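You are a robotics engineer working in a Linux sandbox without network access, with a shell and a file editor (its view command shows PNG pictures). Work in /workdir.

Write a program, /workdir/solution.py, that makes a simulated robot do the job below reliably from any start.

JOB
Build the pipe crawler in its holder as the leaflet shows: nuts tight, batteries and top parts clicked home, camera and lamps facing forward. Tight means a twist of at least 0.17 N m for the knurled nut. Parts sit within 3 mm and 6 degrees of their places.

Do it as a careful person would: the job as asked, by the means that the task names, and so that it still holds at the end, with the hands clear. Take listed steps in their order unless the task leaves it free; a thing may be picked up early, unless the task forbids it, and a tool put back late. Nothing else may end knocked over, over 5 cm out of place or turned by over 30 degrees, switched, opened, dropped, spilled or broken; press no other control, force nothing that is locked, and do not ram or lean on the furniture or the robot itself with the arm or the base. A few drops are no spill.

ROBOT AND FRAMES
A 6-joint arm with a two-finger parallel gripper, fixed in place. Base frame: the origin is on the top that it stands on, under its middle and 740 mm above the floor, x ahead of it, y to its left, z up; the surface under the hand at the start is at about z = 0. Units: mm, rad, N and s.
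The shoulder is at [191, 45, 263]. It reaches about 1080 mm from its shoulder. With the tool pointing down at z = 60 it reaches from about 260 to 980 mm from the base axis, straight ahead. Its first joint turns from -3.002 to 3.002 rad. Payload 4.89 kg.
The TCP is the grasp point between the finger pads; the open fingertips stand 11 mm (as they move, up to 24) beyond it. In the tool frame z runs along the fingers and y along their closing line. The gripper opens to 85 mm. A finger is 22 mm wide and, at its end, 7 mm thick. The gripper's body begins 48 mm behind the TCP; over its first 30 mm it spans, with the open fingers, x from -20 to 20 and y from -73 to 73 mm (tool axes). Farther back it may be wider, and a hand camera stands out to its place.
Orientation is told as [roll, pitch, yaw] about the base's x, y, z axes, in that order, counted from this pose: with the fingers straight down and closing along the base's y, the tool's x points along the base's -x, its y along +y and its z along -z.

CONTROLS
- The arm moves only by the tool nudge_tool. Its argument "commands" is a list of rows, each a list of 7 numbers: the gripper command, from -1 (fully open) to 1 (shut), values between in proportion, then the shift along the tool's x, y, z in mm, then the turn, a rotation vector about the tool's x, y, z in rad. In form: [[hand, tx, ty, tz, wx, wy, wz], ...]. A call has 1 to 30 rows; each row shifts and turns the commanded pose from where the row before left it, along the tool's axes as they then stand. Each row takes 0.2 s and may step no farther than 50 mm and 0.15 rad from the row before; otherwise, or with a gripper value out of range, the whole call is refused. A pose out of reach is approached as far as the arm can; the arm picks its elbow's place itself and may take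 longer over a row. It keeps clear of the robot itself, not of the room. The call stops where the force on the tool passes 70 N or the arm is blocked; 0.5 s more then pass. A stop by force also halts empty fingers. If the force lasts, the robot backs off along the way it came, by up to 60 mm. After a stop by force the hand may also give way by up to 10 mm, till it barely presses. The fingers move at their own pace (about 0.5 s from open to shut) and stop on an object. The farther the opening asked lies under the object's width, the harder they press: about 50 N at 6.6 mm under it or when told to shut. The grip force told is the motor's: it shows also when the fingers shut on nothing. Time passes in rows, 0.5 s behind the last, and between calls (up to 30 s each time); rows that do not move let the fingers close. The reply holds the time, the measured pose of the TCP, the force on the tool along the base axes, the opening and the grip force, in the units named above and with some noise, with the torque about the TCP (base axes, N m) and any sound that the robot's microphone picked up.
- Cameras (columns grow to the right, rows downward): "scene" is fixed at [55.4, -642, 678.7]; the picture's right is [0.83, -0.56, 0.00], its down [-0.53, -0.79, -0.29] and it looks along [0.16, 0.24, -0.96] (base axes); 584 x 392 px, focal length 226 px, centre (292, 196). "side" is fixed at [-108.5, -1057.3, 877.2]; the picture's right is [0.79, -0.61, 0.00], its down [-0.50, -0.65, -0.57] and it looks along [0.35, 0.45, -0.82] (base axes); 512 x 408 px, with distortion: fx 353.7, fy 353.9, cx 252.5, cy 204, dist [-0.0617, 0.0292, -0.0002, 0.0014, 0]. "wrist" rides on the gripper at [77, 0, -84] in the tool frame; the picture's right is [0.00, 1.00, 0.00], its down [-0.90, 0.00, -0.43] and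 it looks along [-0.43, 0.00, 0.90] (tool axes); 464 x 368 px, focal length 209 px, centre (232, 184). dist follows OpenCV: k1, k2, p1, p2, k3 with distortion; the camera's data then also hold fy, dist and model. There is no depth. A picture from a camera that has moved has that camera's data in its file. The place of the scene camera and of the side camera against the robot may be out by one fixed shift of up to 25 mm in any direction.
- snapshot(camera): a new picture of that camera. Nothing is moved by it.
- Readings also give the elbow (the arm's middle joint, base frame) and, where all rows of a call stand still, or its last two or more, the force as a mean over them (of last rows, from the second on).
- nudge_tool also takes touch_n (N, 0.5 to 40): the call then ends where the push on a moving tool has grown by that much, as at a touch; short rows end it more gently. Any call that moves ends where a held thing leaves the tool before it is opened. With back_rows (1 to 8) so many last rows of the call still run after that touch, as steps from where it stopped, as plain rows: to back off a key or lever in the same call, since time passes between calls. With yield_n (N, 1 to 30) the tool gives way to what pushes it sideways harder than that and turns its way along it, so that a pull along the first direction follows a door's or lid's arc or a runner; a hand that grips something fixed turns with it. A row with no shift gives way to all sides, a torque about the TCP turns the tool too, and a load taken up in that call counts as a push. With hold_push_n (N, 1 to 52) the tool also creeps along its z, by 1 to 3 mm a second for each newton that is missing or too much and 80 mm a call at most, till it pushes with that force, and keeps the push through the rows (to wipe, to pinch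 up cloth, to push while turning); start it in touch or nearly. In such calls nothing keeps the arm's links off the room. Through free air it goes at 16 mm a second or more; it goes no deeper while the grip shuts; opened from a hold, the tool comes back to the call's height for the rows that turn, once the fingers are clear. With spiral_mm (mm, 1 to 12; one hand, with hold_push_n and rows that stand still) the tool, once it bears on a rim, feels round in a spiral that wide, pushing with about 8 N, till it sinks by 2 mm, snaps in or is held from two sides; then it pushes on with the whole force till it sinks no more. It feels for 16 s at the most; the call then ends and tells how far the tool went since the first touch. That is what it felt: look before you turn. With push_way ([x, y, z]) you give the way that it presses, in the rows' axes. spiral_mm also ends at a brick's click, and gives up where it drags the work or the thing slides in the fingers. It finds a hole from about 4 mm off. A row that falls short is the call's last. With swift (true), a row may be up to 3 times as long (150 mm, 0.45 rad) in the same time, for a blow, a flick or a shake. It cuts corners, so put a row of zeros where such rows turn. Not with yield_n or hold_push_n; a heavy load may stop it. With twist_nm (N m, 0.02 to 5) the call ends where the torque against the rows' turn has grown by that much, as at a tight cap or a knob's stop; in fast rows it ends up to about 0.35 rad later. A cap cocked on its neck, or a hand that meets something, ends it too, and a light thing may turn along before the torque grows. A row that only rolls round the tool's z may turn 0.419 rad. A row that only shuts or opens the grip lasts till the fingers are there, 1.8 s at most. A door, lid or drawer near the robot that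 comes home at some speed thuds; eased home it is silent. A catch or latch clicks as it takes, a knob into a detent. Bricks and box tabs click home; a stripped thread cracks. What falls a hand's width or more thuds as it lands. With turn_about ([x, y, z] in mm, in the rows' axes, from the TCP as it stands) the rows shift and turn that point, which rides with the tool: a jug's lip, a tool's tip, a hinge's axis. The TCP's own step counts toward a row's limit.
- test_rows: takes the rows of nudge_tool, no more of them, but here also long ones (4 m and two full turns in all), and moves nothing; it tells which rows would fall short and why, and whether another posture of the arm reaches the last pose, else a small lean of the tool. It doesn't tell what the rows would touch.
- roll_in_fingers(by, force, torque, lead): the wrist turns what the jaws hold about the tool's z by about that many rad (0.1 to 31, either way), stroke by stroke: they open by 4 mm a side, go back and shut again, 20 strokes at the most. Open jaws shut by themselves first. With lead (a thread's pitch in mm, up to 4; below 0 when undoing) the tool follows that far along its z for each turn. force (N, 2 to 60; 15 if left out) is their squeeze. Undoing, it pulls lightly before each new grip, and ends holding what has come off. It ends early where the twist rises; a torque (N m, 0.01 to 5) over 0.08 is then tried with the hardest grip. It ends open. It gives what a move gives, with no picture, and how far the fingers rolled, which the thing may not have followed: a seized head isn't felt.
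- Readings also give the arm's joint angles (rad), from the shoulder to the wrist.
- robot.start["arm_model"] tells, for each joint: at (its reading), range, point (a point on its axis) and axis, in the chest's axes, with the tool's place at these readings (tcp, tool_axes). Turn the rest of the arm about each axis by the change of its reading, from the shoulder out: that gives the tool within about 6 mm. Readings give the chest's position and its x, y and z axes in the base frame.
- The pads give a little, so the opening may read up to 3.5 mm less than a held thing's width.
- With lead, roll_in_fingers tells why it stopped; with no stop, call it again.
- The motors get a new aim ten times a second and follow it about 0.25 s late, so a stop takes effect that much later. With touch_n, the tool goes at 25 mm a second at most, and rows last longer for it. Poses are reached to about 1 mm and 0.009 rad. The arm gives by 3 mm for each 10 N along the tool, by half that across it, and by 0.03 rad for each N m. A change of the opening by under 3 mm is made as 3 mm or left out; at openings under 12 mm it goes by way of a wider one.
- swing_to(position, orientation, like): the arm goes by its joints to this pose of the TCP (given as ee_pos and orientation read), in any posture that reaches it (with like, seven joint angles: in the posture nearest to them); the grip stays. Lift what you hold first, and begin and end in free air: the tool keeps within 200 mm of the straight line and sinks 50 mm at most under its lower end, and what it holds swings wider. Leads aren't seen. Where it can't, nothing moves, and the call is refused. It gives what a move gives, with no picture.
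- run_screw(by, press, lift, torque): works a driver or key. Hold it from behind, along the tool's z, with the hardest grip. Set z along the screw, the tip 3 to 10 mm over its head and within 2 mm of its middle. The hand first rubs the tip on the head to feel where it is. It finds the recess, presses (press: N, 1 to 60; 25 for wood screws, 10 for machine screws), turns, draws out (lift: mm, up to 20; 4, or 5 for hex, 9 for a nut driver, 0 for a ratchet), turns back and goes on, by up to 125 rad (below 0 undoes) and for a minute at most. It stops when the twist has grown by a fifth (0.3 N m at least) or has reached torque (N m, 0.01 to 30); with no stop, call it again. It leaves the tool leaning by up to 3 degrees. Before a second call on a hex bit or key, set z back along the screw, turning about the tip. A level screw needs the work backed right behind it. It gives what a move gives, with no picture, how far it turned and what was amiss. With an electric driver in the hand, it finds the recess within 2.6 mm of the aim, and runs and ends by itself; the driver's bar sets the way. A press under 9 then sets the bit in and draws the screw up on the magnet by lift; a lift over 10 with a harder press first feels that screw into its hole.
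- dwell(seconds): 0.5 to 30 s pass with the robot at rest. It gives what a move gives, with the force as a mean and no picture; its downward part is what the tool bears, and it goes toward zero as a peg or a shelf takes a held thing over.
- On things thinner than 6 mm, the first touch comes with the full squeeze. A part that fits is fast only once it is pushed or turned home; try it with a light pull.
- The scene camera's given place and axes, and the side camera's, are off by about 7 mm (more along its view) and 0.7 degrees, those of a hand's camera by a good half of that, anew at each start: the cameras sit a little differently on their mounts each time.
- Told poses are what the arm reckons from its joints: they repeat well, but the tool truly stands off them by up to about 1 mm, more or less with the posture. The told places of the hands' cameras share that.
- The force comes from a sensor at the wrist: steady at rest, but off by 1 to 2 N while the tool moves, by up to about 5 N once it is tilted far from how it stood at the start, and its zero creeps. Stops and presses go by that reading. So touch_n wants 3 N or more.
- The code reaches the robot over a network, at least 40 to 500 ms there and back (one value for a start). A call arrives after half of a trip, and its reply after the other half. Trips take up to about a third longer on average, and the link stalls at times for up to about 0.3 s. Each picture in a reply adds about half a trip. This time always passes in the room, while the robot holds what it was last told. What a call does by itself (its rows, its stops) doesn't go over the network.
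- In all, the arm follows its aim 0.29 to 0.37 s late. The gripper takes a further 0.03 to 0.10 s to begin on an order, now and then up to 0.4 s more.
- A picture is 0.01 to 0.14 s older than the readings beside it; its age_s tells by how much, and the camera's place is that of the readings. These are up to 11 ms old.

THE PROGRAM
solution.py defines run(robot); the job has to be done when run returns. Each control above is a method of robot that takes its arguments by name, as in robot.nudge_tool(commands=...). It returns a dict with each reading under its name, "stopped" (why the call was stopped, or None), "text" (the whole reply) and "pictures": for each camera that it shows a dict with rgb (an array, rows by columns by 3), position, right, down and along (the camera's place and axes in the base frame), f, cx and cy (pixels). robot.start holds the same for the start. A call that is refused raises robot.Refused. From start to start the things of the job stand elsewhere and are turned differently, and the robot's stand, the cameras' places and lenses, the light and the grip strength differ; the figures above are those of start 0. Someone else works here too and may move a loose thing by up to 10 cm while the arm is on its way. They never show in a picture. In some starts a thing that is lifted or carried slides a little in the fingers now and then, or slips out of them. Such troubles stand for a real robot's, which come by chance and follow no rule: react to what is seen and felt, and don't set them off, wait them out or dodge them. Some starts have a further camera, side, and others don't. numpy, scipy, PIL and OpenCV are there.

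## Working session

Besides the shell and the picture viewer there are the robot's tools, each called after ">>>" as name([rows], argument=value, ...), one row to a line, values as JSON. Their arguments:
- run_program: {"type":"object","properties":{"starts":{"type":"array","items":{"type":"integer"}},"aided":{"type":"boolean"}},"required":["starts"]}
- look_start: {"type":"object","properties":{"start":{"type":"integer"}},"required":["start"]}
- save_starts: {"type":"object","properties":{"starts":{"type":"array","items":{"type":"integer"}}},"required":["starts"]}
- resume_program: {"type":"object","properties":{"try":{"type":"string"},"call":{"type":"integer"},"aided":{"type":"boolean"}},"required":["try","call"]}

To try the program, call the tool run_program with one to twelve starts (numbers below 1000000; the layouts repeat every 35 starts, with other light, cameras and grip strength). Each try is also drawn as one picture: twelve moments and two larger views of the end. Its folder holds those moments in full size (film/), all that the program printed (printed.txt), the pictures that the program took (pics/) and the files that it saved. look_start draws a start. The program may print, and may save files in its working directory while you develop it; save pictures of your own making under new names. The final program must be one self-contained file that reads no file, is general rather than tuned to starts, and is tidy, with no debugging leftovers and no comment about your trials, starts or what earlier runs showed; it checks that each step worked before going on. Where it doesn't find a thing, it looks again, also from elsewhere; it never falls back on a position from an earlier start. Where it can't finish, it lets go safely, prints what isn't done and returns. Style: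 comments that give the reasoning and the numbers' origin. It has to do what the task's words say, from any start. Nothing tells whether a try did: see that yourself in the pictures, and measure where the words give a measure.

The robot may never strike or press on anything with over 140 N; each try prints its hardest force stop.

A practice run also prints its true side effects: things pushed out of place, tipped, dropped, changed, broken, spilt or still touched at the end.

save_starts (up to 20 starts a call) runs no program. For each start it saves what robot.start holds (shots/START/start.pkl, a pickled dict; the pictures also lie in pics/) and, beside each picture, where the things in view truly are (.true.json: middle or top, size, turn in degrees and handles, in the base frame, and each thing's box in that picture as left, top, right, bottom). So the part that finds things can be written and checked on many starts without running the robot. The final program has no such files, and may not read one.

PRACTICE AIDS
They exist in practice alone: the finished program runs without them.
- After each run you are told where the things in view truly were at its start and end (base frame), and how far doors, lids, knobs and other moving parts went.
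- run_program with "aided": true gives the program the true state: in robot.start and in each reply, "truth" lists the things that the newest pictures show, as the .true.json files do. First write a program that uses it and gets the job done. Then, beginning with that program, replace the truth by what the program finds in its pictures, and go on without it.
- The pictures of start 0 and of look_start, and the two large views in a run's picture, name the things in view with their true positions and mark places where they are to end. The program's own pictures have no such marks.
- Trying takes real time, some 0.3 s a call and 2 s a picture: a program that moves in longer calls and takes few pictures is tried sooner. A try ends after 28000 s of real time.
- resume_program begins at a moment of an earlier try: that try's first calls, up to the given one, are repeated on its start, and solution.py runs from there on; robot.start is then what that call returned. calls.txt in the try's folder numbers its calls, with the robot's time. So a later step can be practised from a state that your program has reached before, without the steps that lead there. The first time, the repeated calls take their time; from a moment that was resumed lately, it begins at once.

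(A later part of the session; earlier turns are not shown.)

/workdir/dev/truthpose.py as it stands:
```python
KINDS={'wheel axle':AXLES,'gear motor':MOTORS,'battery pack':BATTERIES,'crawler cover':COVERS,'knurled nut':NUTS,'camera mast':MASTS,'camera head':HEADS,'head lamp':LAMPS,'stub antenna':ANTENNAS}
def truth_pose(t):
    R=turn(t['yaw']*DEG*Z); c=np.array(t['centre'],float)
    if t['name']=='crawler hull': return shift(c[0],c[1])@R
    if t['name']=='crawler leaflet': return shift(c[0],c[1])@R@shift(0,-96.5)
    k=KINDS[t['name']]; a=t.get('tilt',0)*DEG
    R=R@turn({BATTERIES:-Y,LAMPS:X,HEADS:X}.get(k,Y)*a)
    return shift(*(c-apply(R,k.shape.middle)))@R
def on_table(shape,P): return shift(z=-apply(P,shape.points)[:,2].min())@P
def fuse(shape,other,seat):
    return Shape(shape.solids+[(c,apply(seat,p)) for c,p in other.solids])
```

```bash
cd /workdir/dev; ls; wc -l src/*; cat build.sh; cat tplan.py
```

```text
build.sh
drop.py
ed.py
faronly.py
lib0.py
load.py
m2.py
m3.py
measure.py
mont.py
probe_head.py
py
retight.py
show.py
solution_020.py
spy.py
src
src_011
src_016
src_019
src_ctx4_before
src_ctx5_before
stub.py
surveyonly.py
t1.py
t10.py
t2.py
t3.py
t4.py
t5.py
t6.py
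t7.py
t8.py
t9.py
tcal.py
tcoverflip.py
tdbg.py
tdbg2.py
tfalse.py
tfit.py
tflip.py
tfollow.py
tfollow2.py
theld.py
theld2.py
thull.py
tlabel.py
tloc.py
tmast.py
tmast2.py
tmast3.py
tmast4.py
tmast5.py
tnut2.py
tnutset.py
tparts.py
tplan.py
tplot.py
tr.py
treach.py
truthpose.py
tseat.py
tslide.py
tstudy.py
tsurvey.py
tumble.py
   94 src/00_head.py
  143 src/10_shapes.py
  132 src/15_parts.py
  124 src/30_arm.py
  143 src/35_fit.py
  246 src/40_find.py
  328 src/50_plan.py
  114 src/55_hand.py
  225 src/58_look.py
  293 src/60_job.py
 1842 total
#!/bin/bash
# build.sh final | dev [extra files]
cd /workdir/dev
mode=$1; shift
case $mode in
 final) cat src/*.py > ../solution.py;;
 dev) cat src/*.py truthpose.py spy.py "$@" > ../solution.py;;
esac
python3 -c "exec(open('/workdir/solution.py').read())" && wc -l ../solution.py
exec(open('load.py').read())
H={}
def scene(i,rng=None):
    s=start(i); P=Planner(Arm(s),shift(*s['ee_pos'])); T=truth(i)
    for t in T:
        if t['name']=='crawler hull': P.crawler.pose=truth_pose(t)
        elif t['name']=='crawler leaflet': P.fixed+=[Thing(LEAFLET,truth_pose(t)),Thing(WALL,truth_pose(t))]
        elif t['name'] in KINDS:
            if rng is not None: t=dict(t,yaw=rng.uniform(-180,180))
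            k=KINDS[t['name']]; P.loose.append(Part(k,on_table(k.shape,truth_pose(t))))
    if P.crawler.pose is None: return None,None
    P.on_table=[t.middle for t in [P.crawler,*P.loose]]+list(apply(P.crawler.pose,box(250,230,0)))
    P.clutter=55
    return P,s
if __name__=='__main__':
  rng=np.random.default_rng(int(sys.argv[2])) if len(sys.argv)>2 else None
  for i in eval(sys.argv[1]):
    P,s=scene(i,rng)
    if P is None: print(i,'no hull'); continue
    t0=time.time(); q=np.delete(s['joint angles'],2); log=[]
    for part in P.loose:
        if P.hemmed_in(part):
            m=P.move_aside(part); log.append(f'aside {part.kind.name} {bool(m) or "FAIL"}')
            if m: part.pose=m.target
    for kind,seat in STEPS:
        c=[p for p in P.loose if p.kind is kind]
        if not c: continue
        part=c[0]; n=0
        while True:
            m=P.next_move(part,seat)
            r=P.arm.polar(part.middle)
            if m is None:
                log.append(f'FAIL {kind.name} r={r[0]:.0f} x-az={wrap(np.arctan2(part.pose[1,0],part.pose[0,0])-r[1])/DEG:.0f} n={n}'); break
            n+=1
            if P.daring: log.append('daring '+kind.name)
            try:
                a=P.arm.solve(corridor(m.source@m.grasp.tool)[0]); b=P.arm.solve(corridor(m.target@m.grasp.tool)[0])
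                P.route(q,a,85); P.route(a,b,m.grasp.width,load_balls(part.shape,m.grasp),part); q=b
            except Setback as e: log.append(f'ROUTE {kind.name}')
            e=P.effort(m.source@m.grasp.tool)
            if e>3: log.append(f'eff {kind.name} {e:.1f} r={r[0]:.0f}')
            part.pose=m.target
            if m.seat is not None: break
        P.loose.remove(part); P.crawler.shape=P.crawler.shape.joined(kind.shape,seat); log.append(n)
    print(i,f'{time.time()-t0:.1f}s',''.join(str(x) for x in log if isinstance(x,int)),[x for x in log if isinstance(x,str)],flush=True)
```

```bash
cd /workdir/dev; cat src/00_head.py src/10_shapes.py src/15_parts.py src/30_arm.py
```

```text
"""Builds the pipe crawler in its holder, in the order of the leaflet.

Every thing is known by a small solid model. Fitting that model to the hand camera's pictures
gives its pose; the same models serve as obstacles for planning. A part that lies on its side,
or out of comfortable reach, is first stood on a free spot. It is then taken from straight above,
felt into its place and checked there: by the snap of its catch, by its torque, or by sight.

Units are mm, rad and N. A pose is a 4 x 4 matrix, in the base frame unless said otherwise.
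"""
import collections
import contextlib
import functools
import itertools

import cv2
import numpy as np
from scipy.spatial import ConvexHull
from scipy.spatial.distance import cdist
from scipy.spatial.transform import Rotation

DEG = np.pi / 180
X, Y, Z = np.eye(3)


class Setback(Exception):
    """A step did not work; looking again and planning anew may still get it done."""


class Impasse(Exception):
    """The job can't be finished."""


# ---------------------------------------------------------------------------------------- poses

def shift(x=0.0, y=0.0, z=0.0):
    pose = np.eye(4)
    pose[:3, 3] = x, y, z
    return pose


def turn(vector):
    pose = np.eye(4)
    pose[:3, :3] = cv2.Rodrigues(np.asarray(vector, float))[0]
    return pose


def frame(y_axis, z_axis, origin):
    """The pose with this z axis, and a y axis as near to the given one as can be."""
    z_axis = unit(z_axis)
    y_axis = unit(y_axis - z_axis * (y_axis @ z_axis))
    pose = shift(*origin)
    pose[:3, :3] = np.c_[np.cross(y_axis, z_axis), y_axis, z_axis]
    return pose


def inverse(pose):
    return np.linalg.inv(pose)


def apply(pose, points):
    return points @ pose[:3, :3].T + pose[:3, 3]


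def unit(vectors):
    return vectors / (np.linalg.norm(vectors, axis=-1, keepdims=True) + 1e-12)


def turn_vector(pose):
    return Rotation.from_matrix(pose[:3, :3]).as_rotvec()


def angle_between(a, b):
    return np.arccos(np.clip(((a[:3, :3] * b[:3, :3]).sum() - 1) / 2, -1, 1))


def distance(a, b):
    return np.linalg.norm(a[:3, 3] - b[:3, 3])


def blend(a, b, share):
    """The pose that lies this share of the straight way from a to b."""
    pose = a @ turn(share * turn_vector(inverse(a) @ b))
    pose[:3, 3] += share * (b[:3, 3] - a[:3, 3])
    return pose


def wrap(angle):
    return (angle + np.pi) % (2 * np.pi) - np.pi


def ramp(value, zero, one):
    return np.clip((value - zero) / (one - zero), 0, 1)


# --------------------------------------------------------------------------------------- shapes

BLACK, METAL, YELLOW, ORANGE, RED, GREEN, BLUE, PRINT, PAPER, BENCH = range(10)


def box(x, y, z, rounding=0.0):
    """Corner points of a box. A span is (from, to), or one number for that much to each side."""
    spans = np.array([(-s, s) if np.isscalar(s) else s for s in (x, y, z)], float)
    signs = np.array(list(itertools.product((-1, 1), repeat=3)))
    half = (spans[:, 1] - spans[:, 0])[None] / 2
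    if rounding:
        arcs = [v for v in itertools.product(range(3), repeat=3) if sum(v) == 2]
        half = half - rounding + rounding * unit(np.array(arcs, float))
    return spans.mean(1) + (signs[:, None] * half).reshape(-1, 3)


def rod(axis, span, radius, at=(0, 0), end_radius=None, sides=16):
    """Corner points of a cylinder or cone along the x, y or z axis (0, 1 or 2)."""
    angles = np.arange(sides) * 2 * np.pi / sides
    circle = np.c_[np.cos(angles), np.sin(angles)]
    return np.vstack([np.insert(circle * r + at, axis, level, axis=1)
                      for level, r in zip(span, (radius, end_radius or radius))])


class Shape:
    """A union of convex solids, each given as (colour, corner points).

    Marks (holes, pockets, print) are solids that stand 0.2 mm proud of the face that bears them:
    so they show their outline and colour like any other solid. They are no obstacles.
    Solids whose numbers are given as faint stand against their own colour; no edge is expected of them.
    """

    def __init__(self, solids, marks=(), faint=()):
        self.solids, self.marks = list(solids), list(marks)
        self.colours = np.array([colour for colour, _ in [*solids, *marks]])
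        planes, edges, volumes = [], [], []
        for number, (_, points) in enumerate([*solids, *marks]):
            hull = ConvexHull(points)
            volumes.append(hull.volume * (number < len(solids)))
            planes.append(np.unique(hull.equations.round(4), axis=0))
            normals = hull.equations[:, :3]
            for face, corner in np.ndindex(hull.neighbors.shape):
                other = hull.neighbors[face, corner]
                if face < other and normals[face] @ normals[other] < 0.9999 and number not in faint:
                    ends = points[np.delete(hull.simplices[face], corner)]
                    edges.append([*ends, normals[face], normals[other]])
        self.planes = np.vstack(planes).astype(np.float32)
        self.first_plane = np.cumsum([0] + [len(p) for p in planes[:-1]])
        self.edges = np.array(edges)
        self.points = np.vstack([points for _, points in solids])
        self.low, self.high = self.points.min(0), self.points.max(0)
        self.middle = (self.low + self.high) / 2
        self.radius = np.linalg.norm(self.points - self.middle, axis=1).max()
        bulk = np.bincount(self.colours, volumes)
        self.main_colours = np.flatnonzero(bulk > bulk.max() / 5)
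        self.core = np.vstack([(points + points.mean(0)) / 2 for (_, points), volume in zip(solids, volumes)
                               if volume > max(volumes) / 5])

    def joined(self, other, pose):
        """This shape with another one fixed to it in this pose."""
        return Shape(*[own + [(colour, apply(pose, points)) for colour, points in added]
                       for own, added in ((self.solids, other.solids), (self.marks, other.marks))])

    def hit(self, eye, rays):
        """For each ray from the eye: how many ray lengths to the first solid, and its colour."""
        room = -(self.planes[:, :3] @ eye + self.planes[:, 3]).astype(np.float32)[:, None]
        rate = self.planes[:, :3] @ rays.T.astype(np.float32) + np.float32(1e-9)
        crossing = room / rate
        enter = np.maximum.reduceat(np.where(rate < 0, crossing, 0), self.first_plane)
        leave = np.minimum.reduceat(np.where(rate > 0, crossing, np.inf), self.first_plane)
        enter[enter >= leave] = np.inf
        depth = enter.min(0)
        return depth, np.where(np.isfinite(depth), self.colours[enter.argmin(0)], -1)

    def outline(self, eye, spacing):
        """Points on the contours and creases that the eye sees, and the edges' directions there."""
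        start, end, left, right = self.edges.transpose(1, 0, 2)
        seen_left, seen_right = ((eye - start) * left).sum(1) > 0, ((eye - start) * right).sum(1) > 0
        crease = (left * right).sum(1) < 0.55
        shown = (seen_left ^ seen_right) | (seen_left & crease)
        start, way = start[shown], (end - start)[shown]
        lengths = np.linalg.norm(way, axis=1)
        ends = np.cumsum(lengths)
        along = np.arange(spacing / 2, lengths.sum(), spacing)
        edge = np.searchsorted(ends, along)
        points = start[edge] + way[edge] * (1 - (ends[edge] - along) / lengths[edge])[:, None]
        free = self.hit(eye, points - eye)[0] > 1 - 0.15 / np.linalg.norm(points - eye, axis=1)
        return points[free], unit(way[edge][free])

    def clearance(self, points):
        """A lower bound of each point's distance from the shape; below 0 inside it."""
        heights = self.planes[:, :3] @ points.T + self.planes[:, 3:]
        return np.maximum.reduceat(heights, self.first_plane)[:len(self.solids)].min(0)


# The kit's dimensions, by photogrammetry with the hand camera. Each part's frame is as it sits
# in the crawler: x forward, z up, the origin in the middle of its foot (an axle's: on its axis).
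BOTH = (-1, 1)
AXLE_X, STUD_X, BATTERY_X = 79, 60, 37
AXLE_Z, POCKET_FLOOR, HULL_TOP, COVER_TOP, STUD_TOP, MAST_TOP = 38, 27, 44, 72, 82, 112
LAMP_X, LAMP_Y, ANTENNA_X = 94, 16, -94
PEG = 7

# The hull's and the holder's origin is on the table.
HULL_SOLIDS = [(METAL, box(110, 29, (22, HULL_TOP))),
               *[(METAL, rod(2, (HULL_TOP, STUD_TOP), 2.9, (s * STUD_X, 0), sides=10)) for s in BOTH]]
HULL_POCKETS = [(METAL, box((x - half, x + half), y, (40, HULL_TOP + 0.2))) for x, half, y in [
    (0, 17.8, 18.8), *[(s * BATTERY_X, 12.8, 18.8) for s in BOTH],
    *[(s * AXLE_X, half, y) for s in BOTH
      for half, y in ((11.8, 18.8), (4.8, (-28.8, -18.8)), (4.8, (18.8, 28.8)))]]]
HOLDER_SOLIDS = [(BLACK, box(50, 60, (0, 3))), (BLACK, box(115, 17, (0, 30)))]
HULL = Shape(HULL_SOLIDS, HULL_POCKETS)
HULL_IN_HOLDER = Shape(HULL_SOLIDS + HOLDER_SOLIDS, HULL_POCKETS)
AXLE = Shape([*[(BLACK, rod(1, (32 * s, 48 * s), 33, sides=24)) for s in BOTH],
              (METAL, rod(1, (-33, 33), 4, sides=10)), (YELLOW, rod(1, (-5.9, 5.9), 8.8))],
             [(YELLOW, rod(1, (31.6 * s, 48.4 * s), 18.8)) for s in BOTH])
MOTOR = Shape([(BLACK, box(16.8, 17.9, (0, 24))), (METAL, rod(0, (-17, 17), 12, (0, 25)))])
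BATTERY = Shape([(BLUE, box(12, 17.9, (0.3, 36.9)))],
                [(PRINT, box(12.2, 11.5, (27.5, 33))), (PRINT, box(12.2, 9.5, (18.5, 24)))])
COVER = Shape([(YELLOW, box(109.8, 29, (0, 27.8))), (BLACK, box(6.8, 6.8, (27.8, 34.8))),
               *[(BLACK, box(3.8, 3.8, (27.8, 34.8)) + (x, y, 0))
                 for x, y in ((ANTENNA_X, 0), (LAMP_X, LAMP_Y), (LAMP_X, -LAMP_Y))]],
              [(BLACK, rod(2, (20, 28), 3.8, (s * STUD_X, 0), sides=12)) for s in BOTH])
NUT = Shape([(RED, rod(2, (5.2, 15.2), 12.7, sides=24)), (RED, rod(2, (0, 5.2), 7, sides=16))],
            [(BLACK, rod(2, (-0.2, 15.4), 3.2, sides=12))], faint=[1])
MAST = Shape([(METAL, box(13.8, 13.8, (0, 13.8))), (METAL, box(8.6, 8.6, (13.8, 39.8))),
              (BLACK, box(4.8, 4.8, (39.8, 47.3)))], [(BLACK, box(7.4, 7.4, (-0.2, 5)))])
HEAD = Shape([(GREEN, box(14, 14, (0, 9.1))), (GREEN, box((-20, 16), 16, (9.1, 40), 3.3)),
              (BLACK, rod(0, (16, 24.8), 11.9, (0, 25)))], [(BLACK, box(5.5, 5.5, (-0.2, 5)))])
LAMP = Shape([(BLACK, box(10, 10, (0, 9))), (BLACK, box(10, 10, (7, 27.7), 1.5)),
              (METAL, rod(0, (10, 14), 7.4, (0, 18.5)))], [(BLACK, box(4.5, 4.5, (-0.2, 5)))])
ANTENNA = Shape([(ORANGE, box(10.9, 10.9, (0, 9))), (ORANGE, rod(2, (9, 14), 10.7)),
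                 (ORANGE, rod(2, (14, 18), 10.7, end_radius=6)),
                 (ORANGE, rod(2, (17, 55.5), 5.9, end_radius=4.9, sides=12))],
                [(BLACK, box(4.5, 4.5, (-0.2, 5)))])
# What is only kept clear of. The leaflet leans back by 27 degrees; its origin is on its lower edge.
LEAFLET = Shape([(PAPER, apply(turn(-27 * DEG * X), box(210, (0, 2), (0, 297))))])
WALL = Shape([(METAL, box(2000, (190, 900), (0, 2000)))])
BIN = Shape([(RED, box(75, 118, (0, 125)))])
STAND = Shape([(BLACK, box((-130, 152), (-212, 145), (0, 100))),
               (BLACK, rod(2, (100, 330), 78, (60, 0))), (BLACK, rod(2, (100, 1200), 36, (-90, -160)))])


# ---------------------------------------------------------------------------------------- parts

class Thing:
    def __init__(self, shape, pose=None):
        self.shape, self.pose = shape, pose

    @property
    def middle(self):
        return apply(self.pose, self.shape.middle)

    def clearance(self, points):
        return self.shape.clearance(apply(inverse(self.pose), points))

    def overlaps(self, other):
        """Whether the other thing reaches halfway into the bulk of this one."""
        return other.clearance(apply(self.pose, self.shape.core)).min() < 0

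    def hit(self, eye, rays):
        return self.shape.hit(apply(inverse(self.pose), eye), rays @ self.pose[:3, :3])


class Kind:
    """A kind of part.

    folds: in how many turns about its z axis it looks and works the same.
    ups:   its directions that can point up when it rests on the table, the usual one first.
    grips: (closing line, middle, width) for each pair of faces by which it can be moved about.
    hold:  (closing line, fingertips' place, width) for fitting it from above.
    entry: how far above its seat it starts to engage.
    joint: what keeps it there: "weight", "click" or "thread".
    rolls: whether it is round about its y axis.
    """

    def __init__(self, name, shape, folds, ups, grips, hold, entry, joint, rolls=False):
        self.name, self.shape, self.entry, self.joint = name, shape, entry, joint
        self.twins = [turn(2 * np.pi * k / folds * Z) for k in range(folds)]
        self.alike = [twin @ turn(k * 15 * DEG * Y) for twin in self.twins for k in range(24 if rolls else 1)]
        self.ups = unit(np.array(ups, float))
        self.grips, self.hold = grips, hold

    def yaws(self, up):
        """Turns about the vertical that a search has to try; they shift its far ends by 7 mm at most."""
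        span = 2 * np.pi / (len(self.twins) if abs(up[2]) > 0.99 else 1)
        return np.linspace(0, span, int(np.ceil(span / min(20 * DEG, 14 / self.shape.radius))), endpoint=False)

    def plainest(self, pose):
        """Of the poses that look the same, the one that is nearest to a way of resting."""
        return max((pose @ same for same in self.alike), key=lambda same: (self.ups @ same[2, :3]).max() + same[2, 2] / 99)

    def askew(self, pose, other):
        """The angle between two poses of the part, leaving out turns that make no difference."""
        return min(angle_between(pose @ same, other) for same in self.alike)

    def lodged(self, pose, seat):
        """Whether the part has entered this seat, so that a push or a turn may get it home."""
        x, y, z = pose[:3, 3] - seat[:3, 3]
        return np.hypot(x, y) < 8 and z < self.entry - 1 and self.askew(pose, seat) < 16 * DEG

    def settled(self, pose):
        """The direction that comes out on top if the part is put down as it is."""
        return self.ups[np.argmax(self.ups @ pose[2, :3])]

    def attitudes(self):
        """Turns some 25 degrees apart that cover all the ways in which the part can look."""
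        chosen, alike = np.eye(4)[None], np.array(self.alike)
        for vector in Rotation.random(4000, random_state=0).as_rotvec():
            traces = np.einsum("aij,bij->ab", chosen[:, :3, :3], (turn(vector) @ alike)[:, :3, :3])
            if traces.max() < 1 + 2 * np.cos(25 * DEG):
                chosen = np.vstack([chosen, [turn(vector)]])
        return chosen

    def resting(self, up):
        """Its pose on the table with this direction up and its middle over the origin."""
        pose = inverse(frame(X if abs(up[1]) > 0.7 else Y, up, np.zeros(3)))
        x, y, _ = apply(pose, self.shape.middle)
        return shift(-x, -y, -(self.shape.points @ up).min()) @ pose


class Part(Thing):
    """A loose part; its pose is None while its whereabouts are unknown."""

    def __init__(self, kind, pose=None):
        super().__init__(kind.shape, pose)
        self.kind = kind
        self.last_place = None

    def lose(self, place):
        """Forgets the pose, but not where to look first."""
        self.pose, self.last_place = None, place


AXLES = Kind("wheel axle", AXLE, 2, [Z, Y],
             [(Y, (0, 40, 19), 16), (Y, (0, -40, 19), 16), (X, (0, 0, 0), 17.6), (X, (0, 40, 0), 66)],
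             (Y, (0, 40, 9), 16), 16, "weight", rolls=True)
MOTORS = Kind("gear motor", MOTOR, 2, [Z, X, Y],
              [(X, (0, 0, 22), 34), (Y, (0, 0, 15), 35.8)], (X, (0, 0, 19), 34), 17, "weight")
BATTERIES = Kind("battery pack", BATTERY, 2, [X, Z, Y, -Z],
                 [(Y, (0, 0, 22), 35.8), (X, (0, 0, 22), 24), (Z, (0, 0, 18.6), 36.6)],
                 (Y, (0, 0, 20), 35.8), 17, "click")
COVERS = Kind("cover", COVER, 1, [Z, -Z, Y, -Y, X, -X],
              [*[(Y, (x, 0, 17), 58) for x in (0, -40, 40, -75, 75)], (X, (0, 0, 31), 13.6)],
              (Y, (0, 0, 8), 58), 38, "weight")
NUTS = Kind("knurled nut", NUT, 12, [Z, -Z, X],
            [(turn(k * 30 * DEG * Z)[:3, 1], (0, 0, 10), 25.4) for k in range(6)],
            (Y, (0, 0, 4), 25.4), STUD_TOP - COVER_TOP, "thread")
MASTS = Kind("camera mast", MAST, 4, [(-1, 0, -0.197), Z],
             [*[(c, (0, 0, z), w) for z, w in ((9, 27.6), (32, 17.2)) for c in (Y, X)], (Z, (0, 0, 23.6), 47.3)],
             (Y, (0, 0, 15), 17.2), PEG, "click")
HEADS = Kind("camera head", HEAD, 1, [Y, -Y, Z, -Z, X],
             [(X, (2.4, 0, 25), 44.8), (Y, (-2, 0, 25), 32), (Z, (0, 0, 20), 40)],
             (Y, (0, 0, 13), 32), 7.5, "click")
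LAMPS = Kind("head lamp", LAMP, 1, [Y, -Y, Z, -Z, X, -X],
             [(X, (2, 0, 18.5), 24), (Y, (0, 0, 16), 20), (Z, (0, 0, 13.8), 27.7)],
             (X, (2, 0, 13), 24), PEG, "click")
ANTENNAS = Kind("antenna", ANTENNA, 4, [(-1, 0, -0.135), Z],
                [(c, (0, 0, z), w) for z, w in ((7, 21.8), (36, 11.2)) for c in (Y, X)],
                (Y, (0, 0, 3), 21.8), PEG, "click")

# The leaflet's steps, each with the part's seat in the hull's frame.
STEPS = [*[(AXLES, shift(s * AXLE_X, 0, AXLE_Z)) for s in BOTH],
         (MOTORS, shift(0, 0, POCKET_FLOOR)),
         *[(BATTERIES, shift(s * BATTERY_X, 0, POCKET_FLOOR)) for s in BOTH],
         (COVERS, shift(0, 0, HULL_TOP)),
         *[(NUTS, shift(s * STUD_X, 0, COVER_TOP)) for s in BOTH],
         (MASTS, shift(0, 0, COVER_TOP)),
         (HEADS, shift(0, 0, MAST_TOP)),
         (ANTENNAS, shift(ANTENNA_X, 0, COVER_TOP)),
         *[(LAMPS, shift(LAMP_X, s * LAMP_Y, COVER_TOP)) for s in BOTH]]
FINISHED = functools.reduce(lambda shape, step: shape.joined(step[0].shape, step[1]), STEPS, HULL_IN_HOLDER)


# -------------------------------------------------------------------------------------- the arm

def fingertip(gap):
    """How far the fingertips stand beyond the TCP: they swing on 57.5 mm links, from 11 to 24."""
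    return np.sqrt(57.5 ** 2 - (gap / 2 - 5.5) ** 2) - 33


def finger_solids(gap):
    """Pad, finger back, knuckle and the two links of each finger, as 8 corners in the tool frame."""
    y, z = gap / 2, fingertip(gap)

    def bar(half_x, y_from, z_from, y_to, z_to):
        return np.array([(x, span[side], level) for x in (-half_x, half_x) for side in (0, 1)
                         for span, level in ((y_from, z_from), (y_to, z_to))])

    finger = [box(11, (y, y + 7), (z - 38, z)),
              bar(8, (y + 7, y + 15), z - 38, (y + 7, y + 12), z - 10),
              box(14, (y + 1, y + 16), (z - 52, z - 37)),
              bar(20, (6, 21), -78, (y + 1, y + 15), z - 39),
              bar(14, (30, 73), -78 + (85 - gap) / 4, (y + 10, y + 33), z - 45)]
    return [solid * (1, side, 1) for solid in finger for side in BOTH]


def lattice(corners, spacing):
    """Points all over the faces of a solid whose 8 corners come in the order of box()."""
    corners = corners.reshape(2, 2, 2, 3)
    counts = [int(np.linalg.norm(np.diff(corners, axis=k), axis=-1).max() / spacing) + 2
              for k in range(3)]
    weights = [np.linspace((1, 0), (0, 1), count) for count in counts]
    outer = np.ones(counts, bool)
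    outer[1:-1, 1:-1, 1:-1] = False
    return np.einsum("ai,bj,ck,ijkn->abcn", *weights, corners)[outer]


def as_balls(points, radius=0.0):
    return np.c_[points, np.full(len(points), radius)]


def move_balls(pose, balls):
    return np.c_[apply(pose, balls[:, :3]), balls[:, 3]]


@functools.lru_cache(maxsize=None)
def finger_balls(gap):
    return as_balls(np.vstack([lattice(solid, 9) for solid in finger_solids(gap)]))


# The gripper's body and the camera on its arm, in the tool frame, with some 5 mm to spare.
BODY_BALLS = np.vstack([as_balls(lattice(box(16, 30, (-75, -52)), 12), 4),
                        as_balls(lattice(box(8, 60, (-88, -78)), 12), 12),
                        as_balls(np.linspace((0, 0, -100), (0, 0, -290), 10), 46),
                        as_balls(lattice(box((66, 98), 14, (-112, -84)), 12), 12),
                        as_balls(np.linspace((80, 0, -115), (40, 0, -145), 4), 20)])


class Arm:
    """Closed-form kinematics, in the posture of the start: elbow up, wrist behind the tool."""

    def __init__(self, start):
        model = start["arm_model"]
        first, shoulder, _, elbow, wrist, bend, flange = np.array(model["point"])
        across, along_link = np.array(model["axis"])[[1, 5]]
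        self.origin = first + start["chest position"]
        self.upper = np.linalg.norm(np.cross(elbow - shoulder, across))
        self.fore = np.linalg.norm(np.cross(wrist - elbow, across))
        self.offset = (flange - first) @ across
        self.link = (bend - flange) @ along_link
        self.tool = (model["tcp"] - bend) @ model["axis"][6]

    def polar(self, point):
        x, y = point[:2] - self.origin[:2]
        return np.hypot(x, y), np.arctan2(y, x)

    def solve(self, pose):
        """The six joint angles for a tool pose, or None."""
        crossing = pose[:3, 3] - self.tool * pose[:3, 2]
        radius, bearing = self.polar(crossing)
        if radius < self.offset + 60:
            return None
        pan = bearing - np.arcsin(self.offset / radius)
        cos, sin = np.cos(pan), np.sin(pan)
        axes = np.array([[cos, sin, 0], [-sin, cos, 0], [0, 0, 1]]) @ pose[:3, :3]
        lean = np.arctan2(axes[0, 2], -axes[2, 2])
        link = np.array([np.cos(lean), 0, np.sin(lean)])
        out = np.sqrt(radius ** 2 - self.offset ** 2) - self.link * link[0]
        up = crossing[2] - self.origin[2] - self.link * link[2]
        bent = (out ** 2 + up ** 2 - self.upper ** 2 - self.fore ** 2) / (2 * self.upper * self.fore)
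        elbow, bend = np.arccos(np.clip([bent, axes[1, 2]], -1, 1))
        lift = np.arctan2(out, up) - np.arctan2(self.fore * np.sin(elbow), self.upper + self.fore * bent)
        roll = np.arctan2(link @ axes[:, 1], -link @ axes[:, 0])
        joints = np.array([pan, lift, elbow, lift + elbow + lean, bend, roll])
        # The joints' ranges, cut where the arm is stretched, folded onto itself or singular.
        low, high = (-2.9, -0.35, 0.07, -0.3, 0.3, -3.0), (2.9, 1.9, 2.72, 3.9, 2.75, 3.0)
        return joints if np.all(joints > low) and np.all(joints < high) else None

    def links(self, joints):
        """The elbow, the forearm's end, and the two wrist joints, turned back to the first joint's zero."""
        _, lift, elbow, wrist = joints[:4]
        lean = wrist - lift - elbow
        knee = self.upper * np.array([np.sin(lift), 0, np.cos(lift)])
        end = knee + self.fore * np.array([np.sin(lift + elbow), 0, np.cos(lift + elbow)])
        beside = end + self.offset * Y
        return knee, end, beside, beside + self.link * np.array([np.cos(lean), 0, np.sin(lean)])

    def pose(self, joints):
        pan, lift, elbow, wrist, bend, roll = joints
        return (shift(*self.origin) @ turn(pan * Z) @ shift(*self.links(joints)[3])
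                @ turn((lift + elbow - wrist) * Y) @ turn((np.pi / 2 - bend) * X)
                @ turn(np.pi * Y) @ turn(roll * Z) @ shift(z=self.tool))

    def balls(self, joints):
        """The upper arm and the forearm, and the wrist, as two sets of balls (x, y, z, radius).

        The wrist's housings stand out past its axes by up to 80 mm, and no sensor feels for them.
        """
        knee, end, beside, crossing = self.links(joints)
        side, turned = self.offset * Y, shift(*self.origin) @ turn(joints[0] * Z)
        shares = np.linspace(0, 1, 10)[:, None]
        rods = [move_balls(turned, as_balls(a + shares * (b - a), radius)) for a, b, radius in (
            (side, knee + side, 62), (knee, end, 48), (end - 25 * Y, beside, 56),
            (end, end + 40 * unit(end - knee), 56), (beside + 60 * unit(beside - crossing), crossing, 56))]
        return np.vstack(rods[:2]), np.vstack(rods[2:])
```

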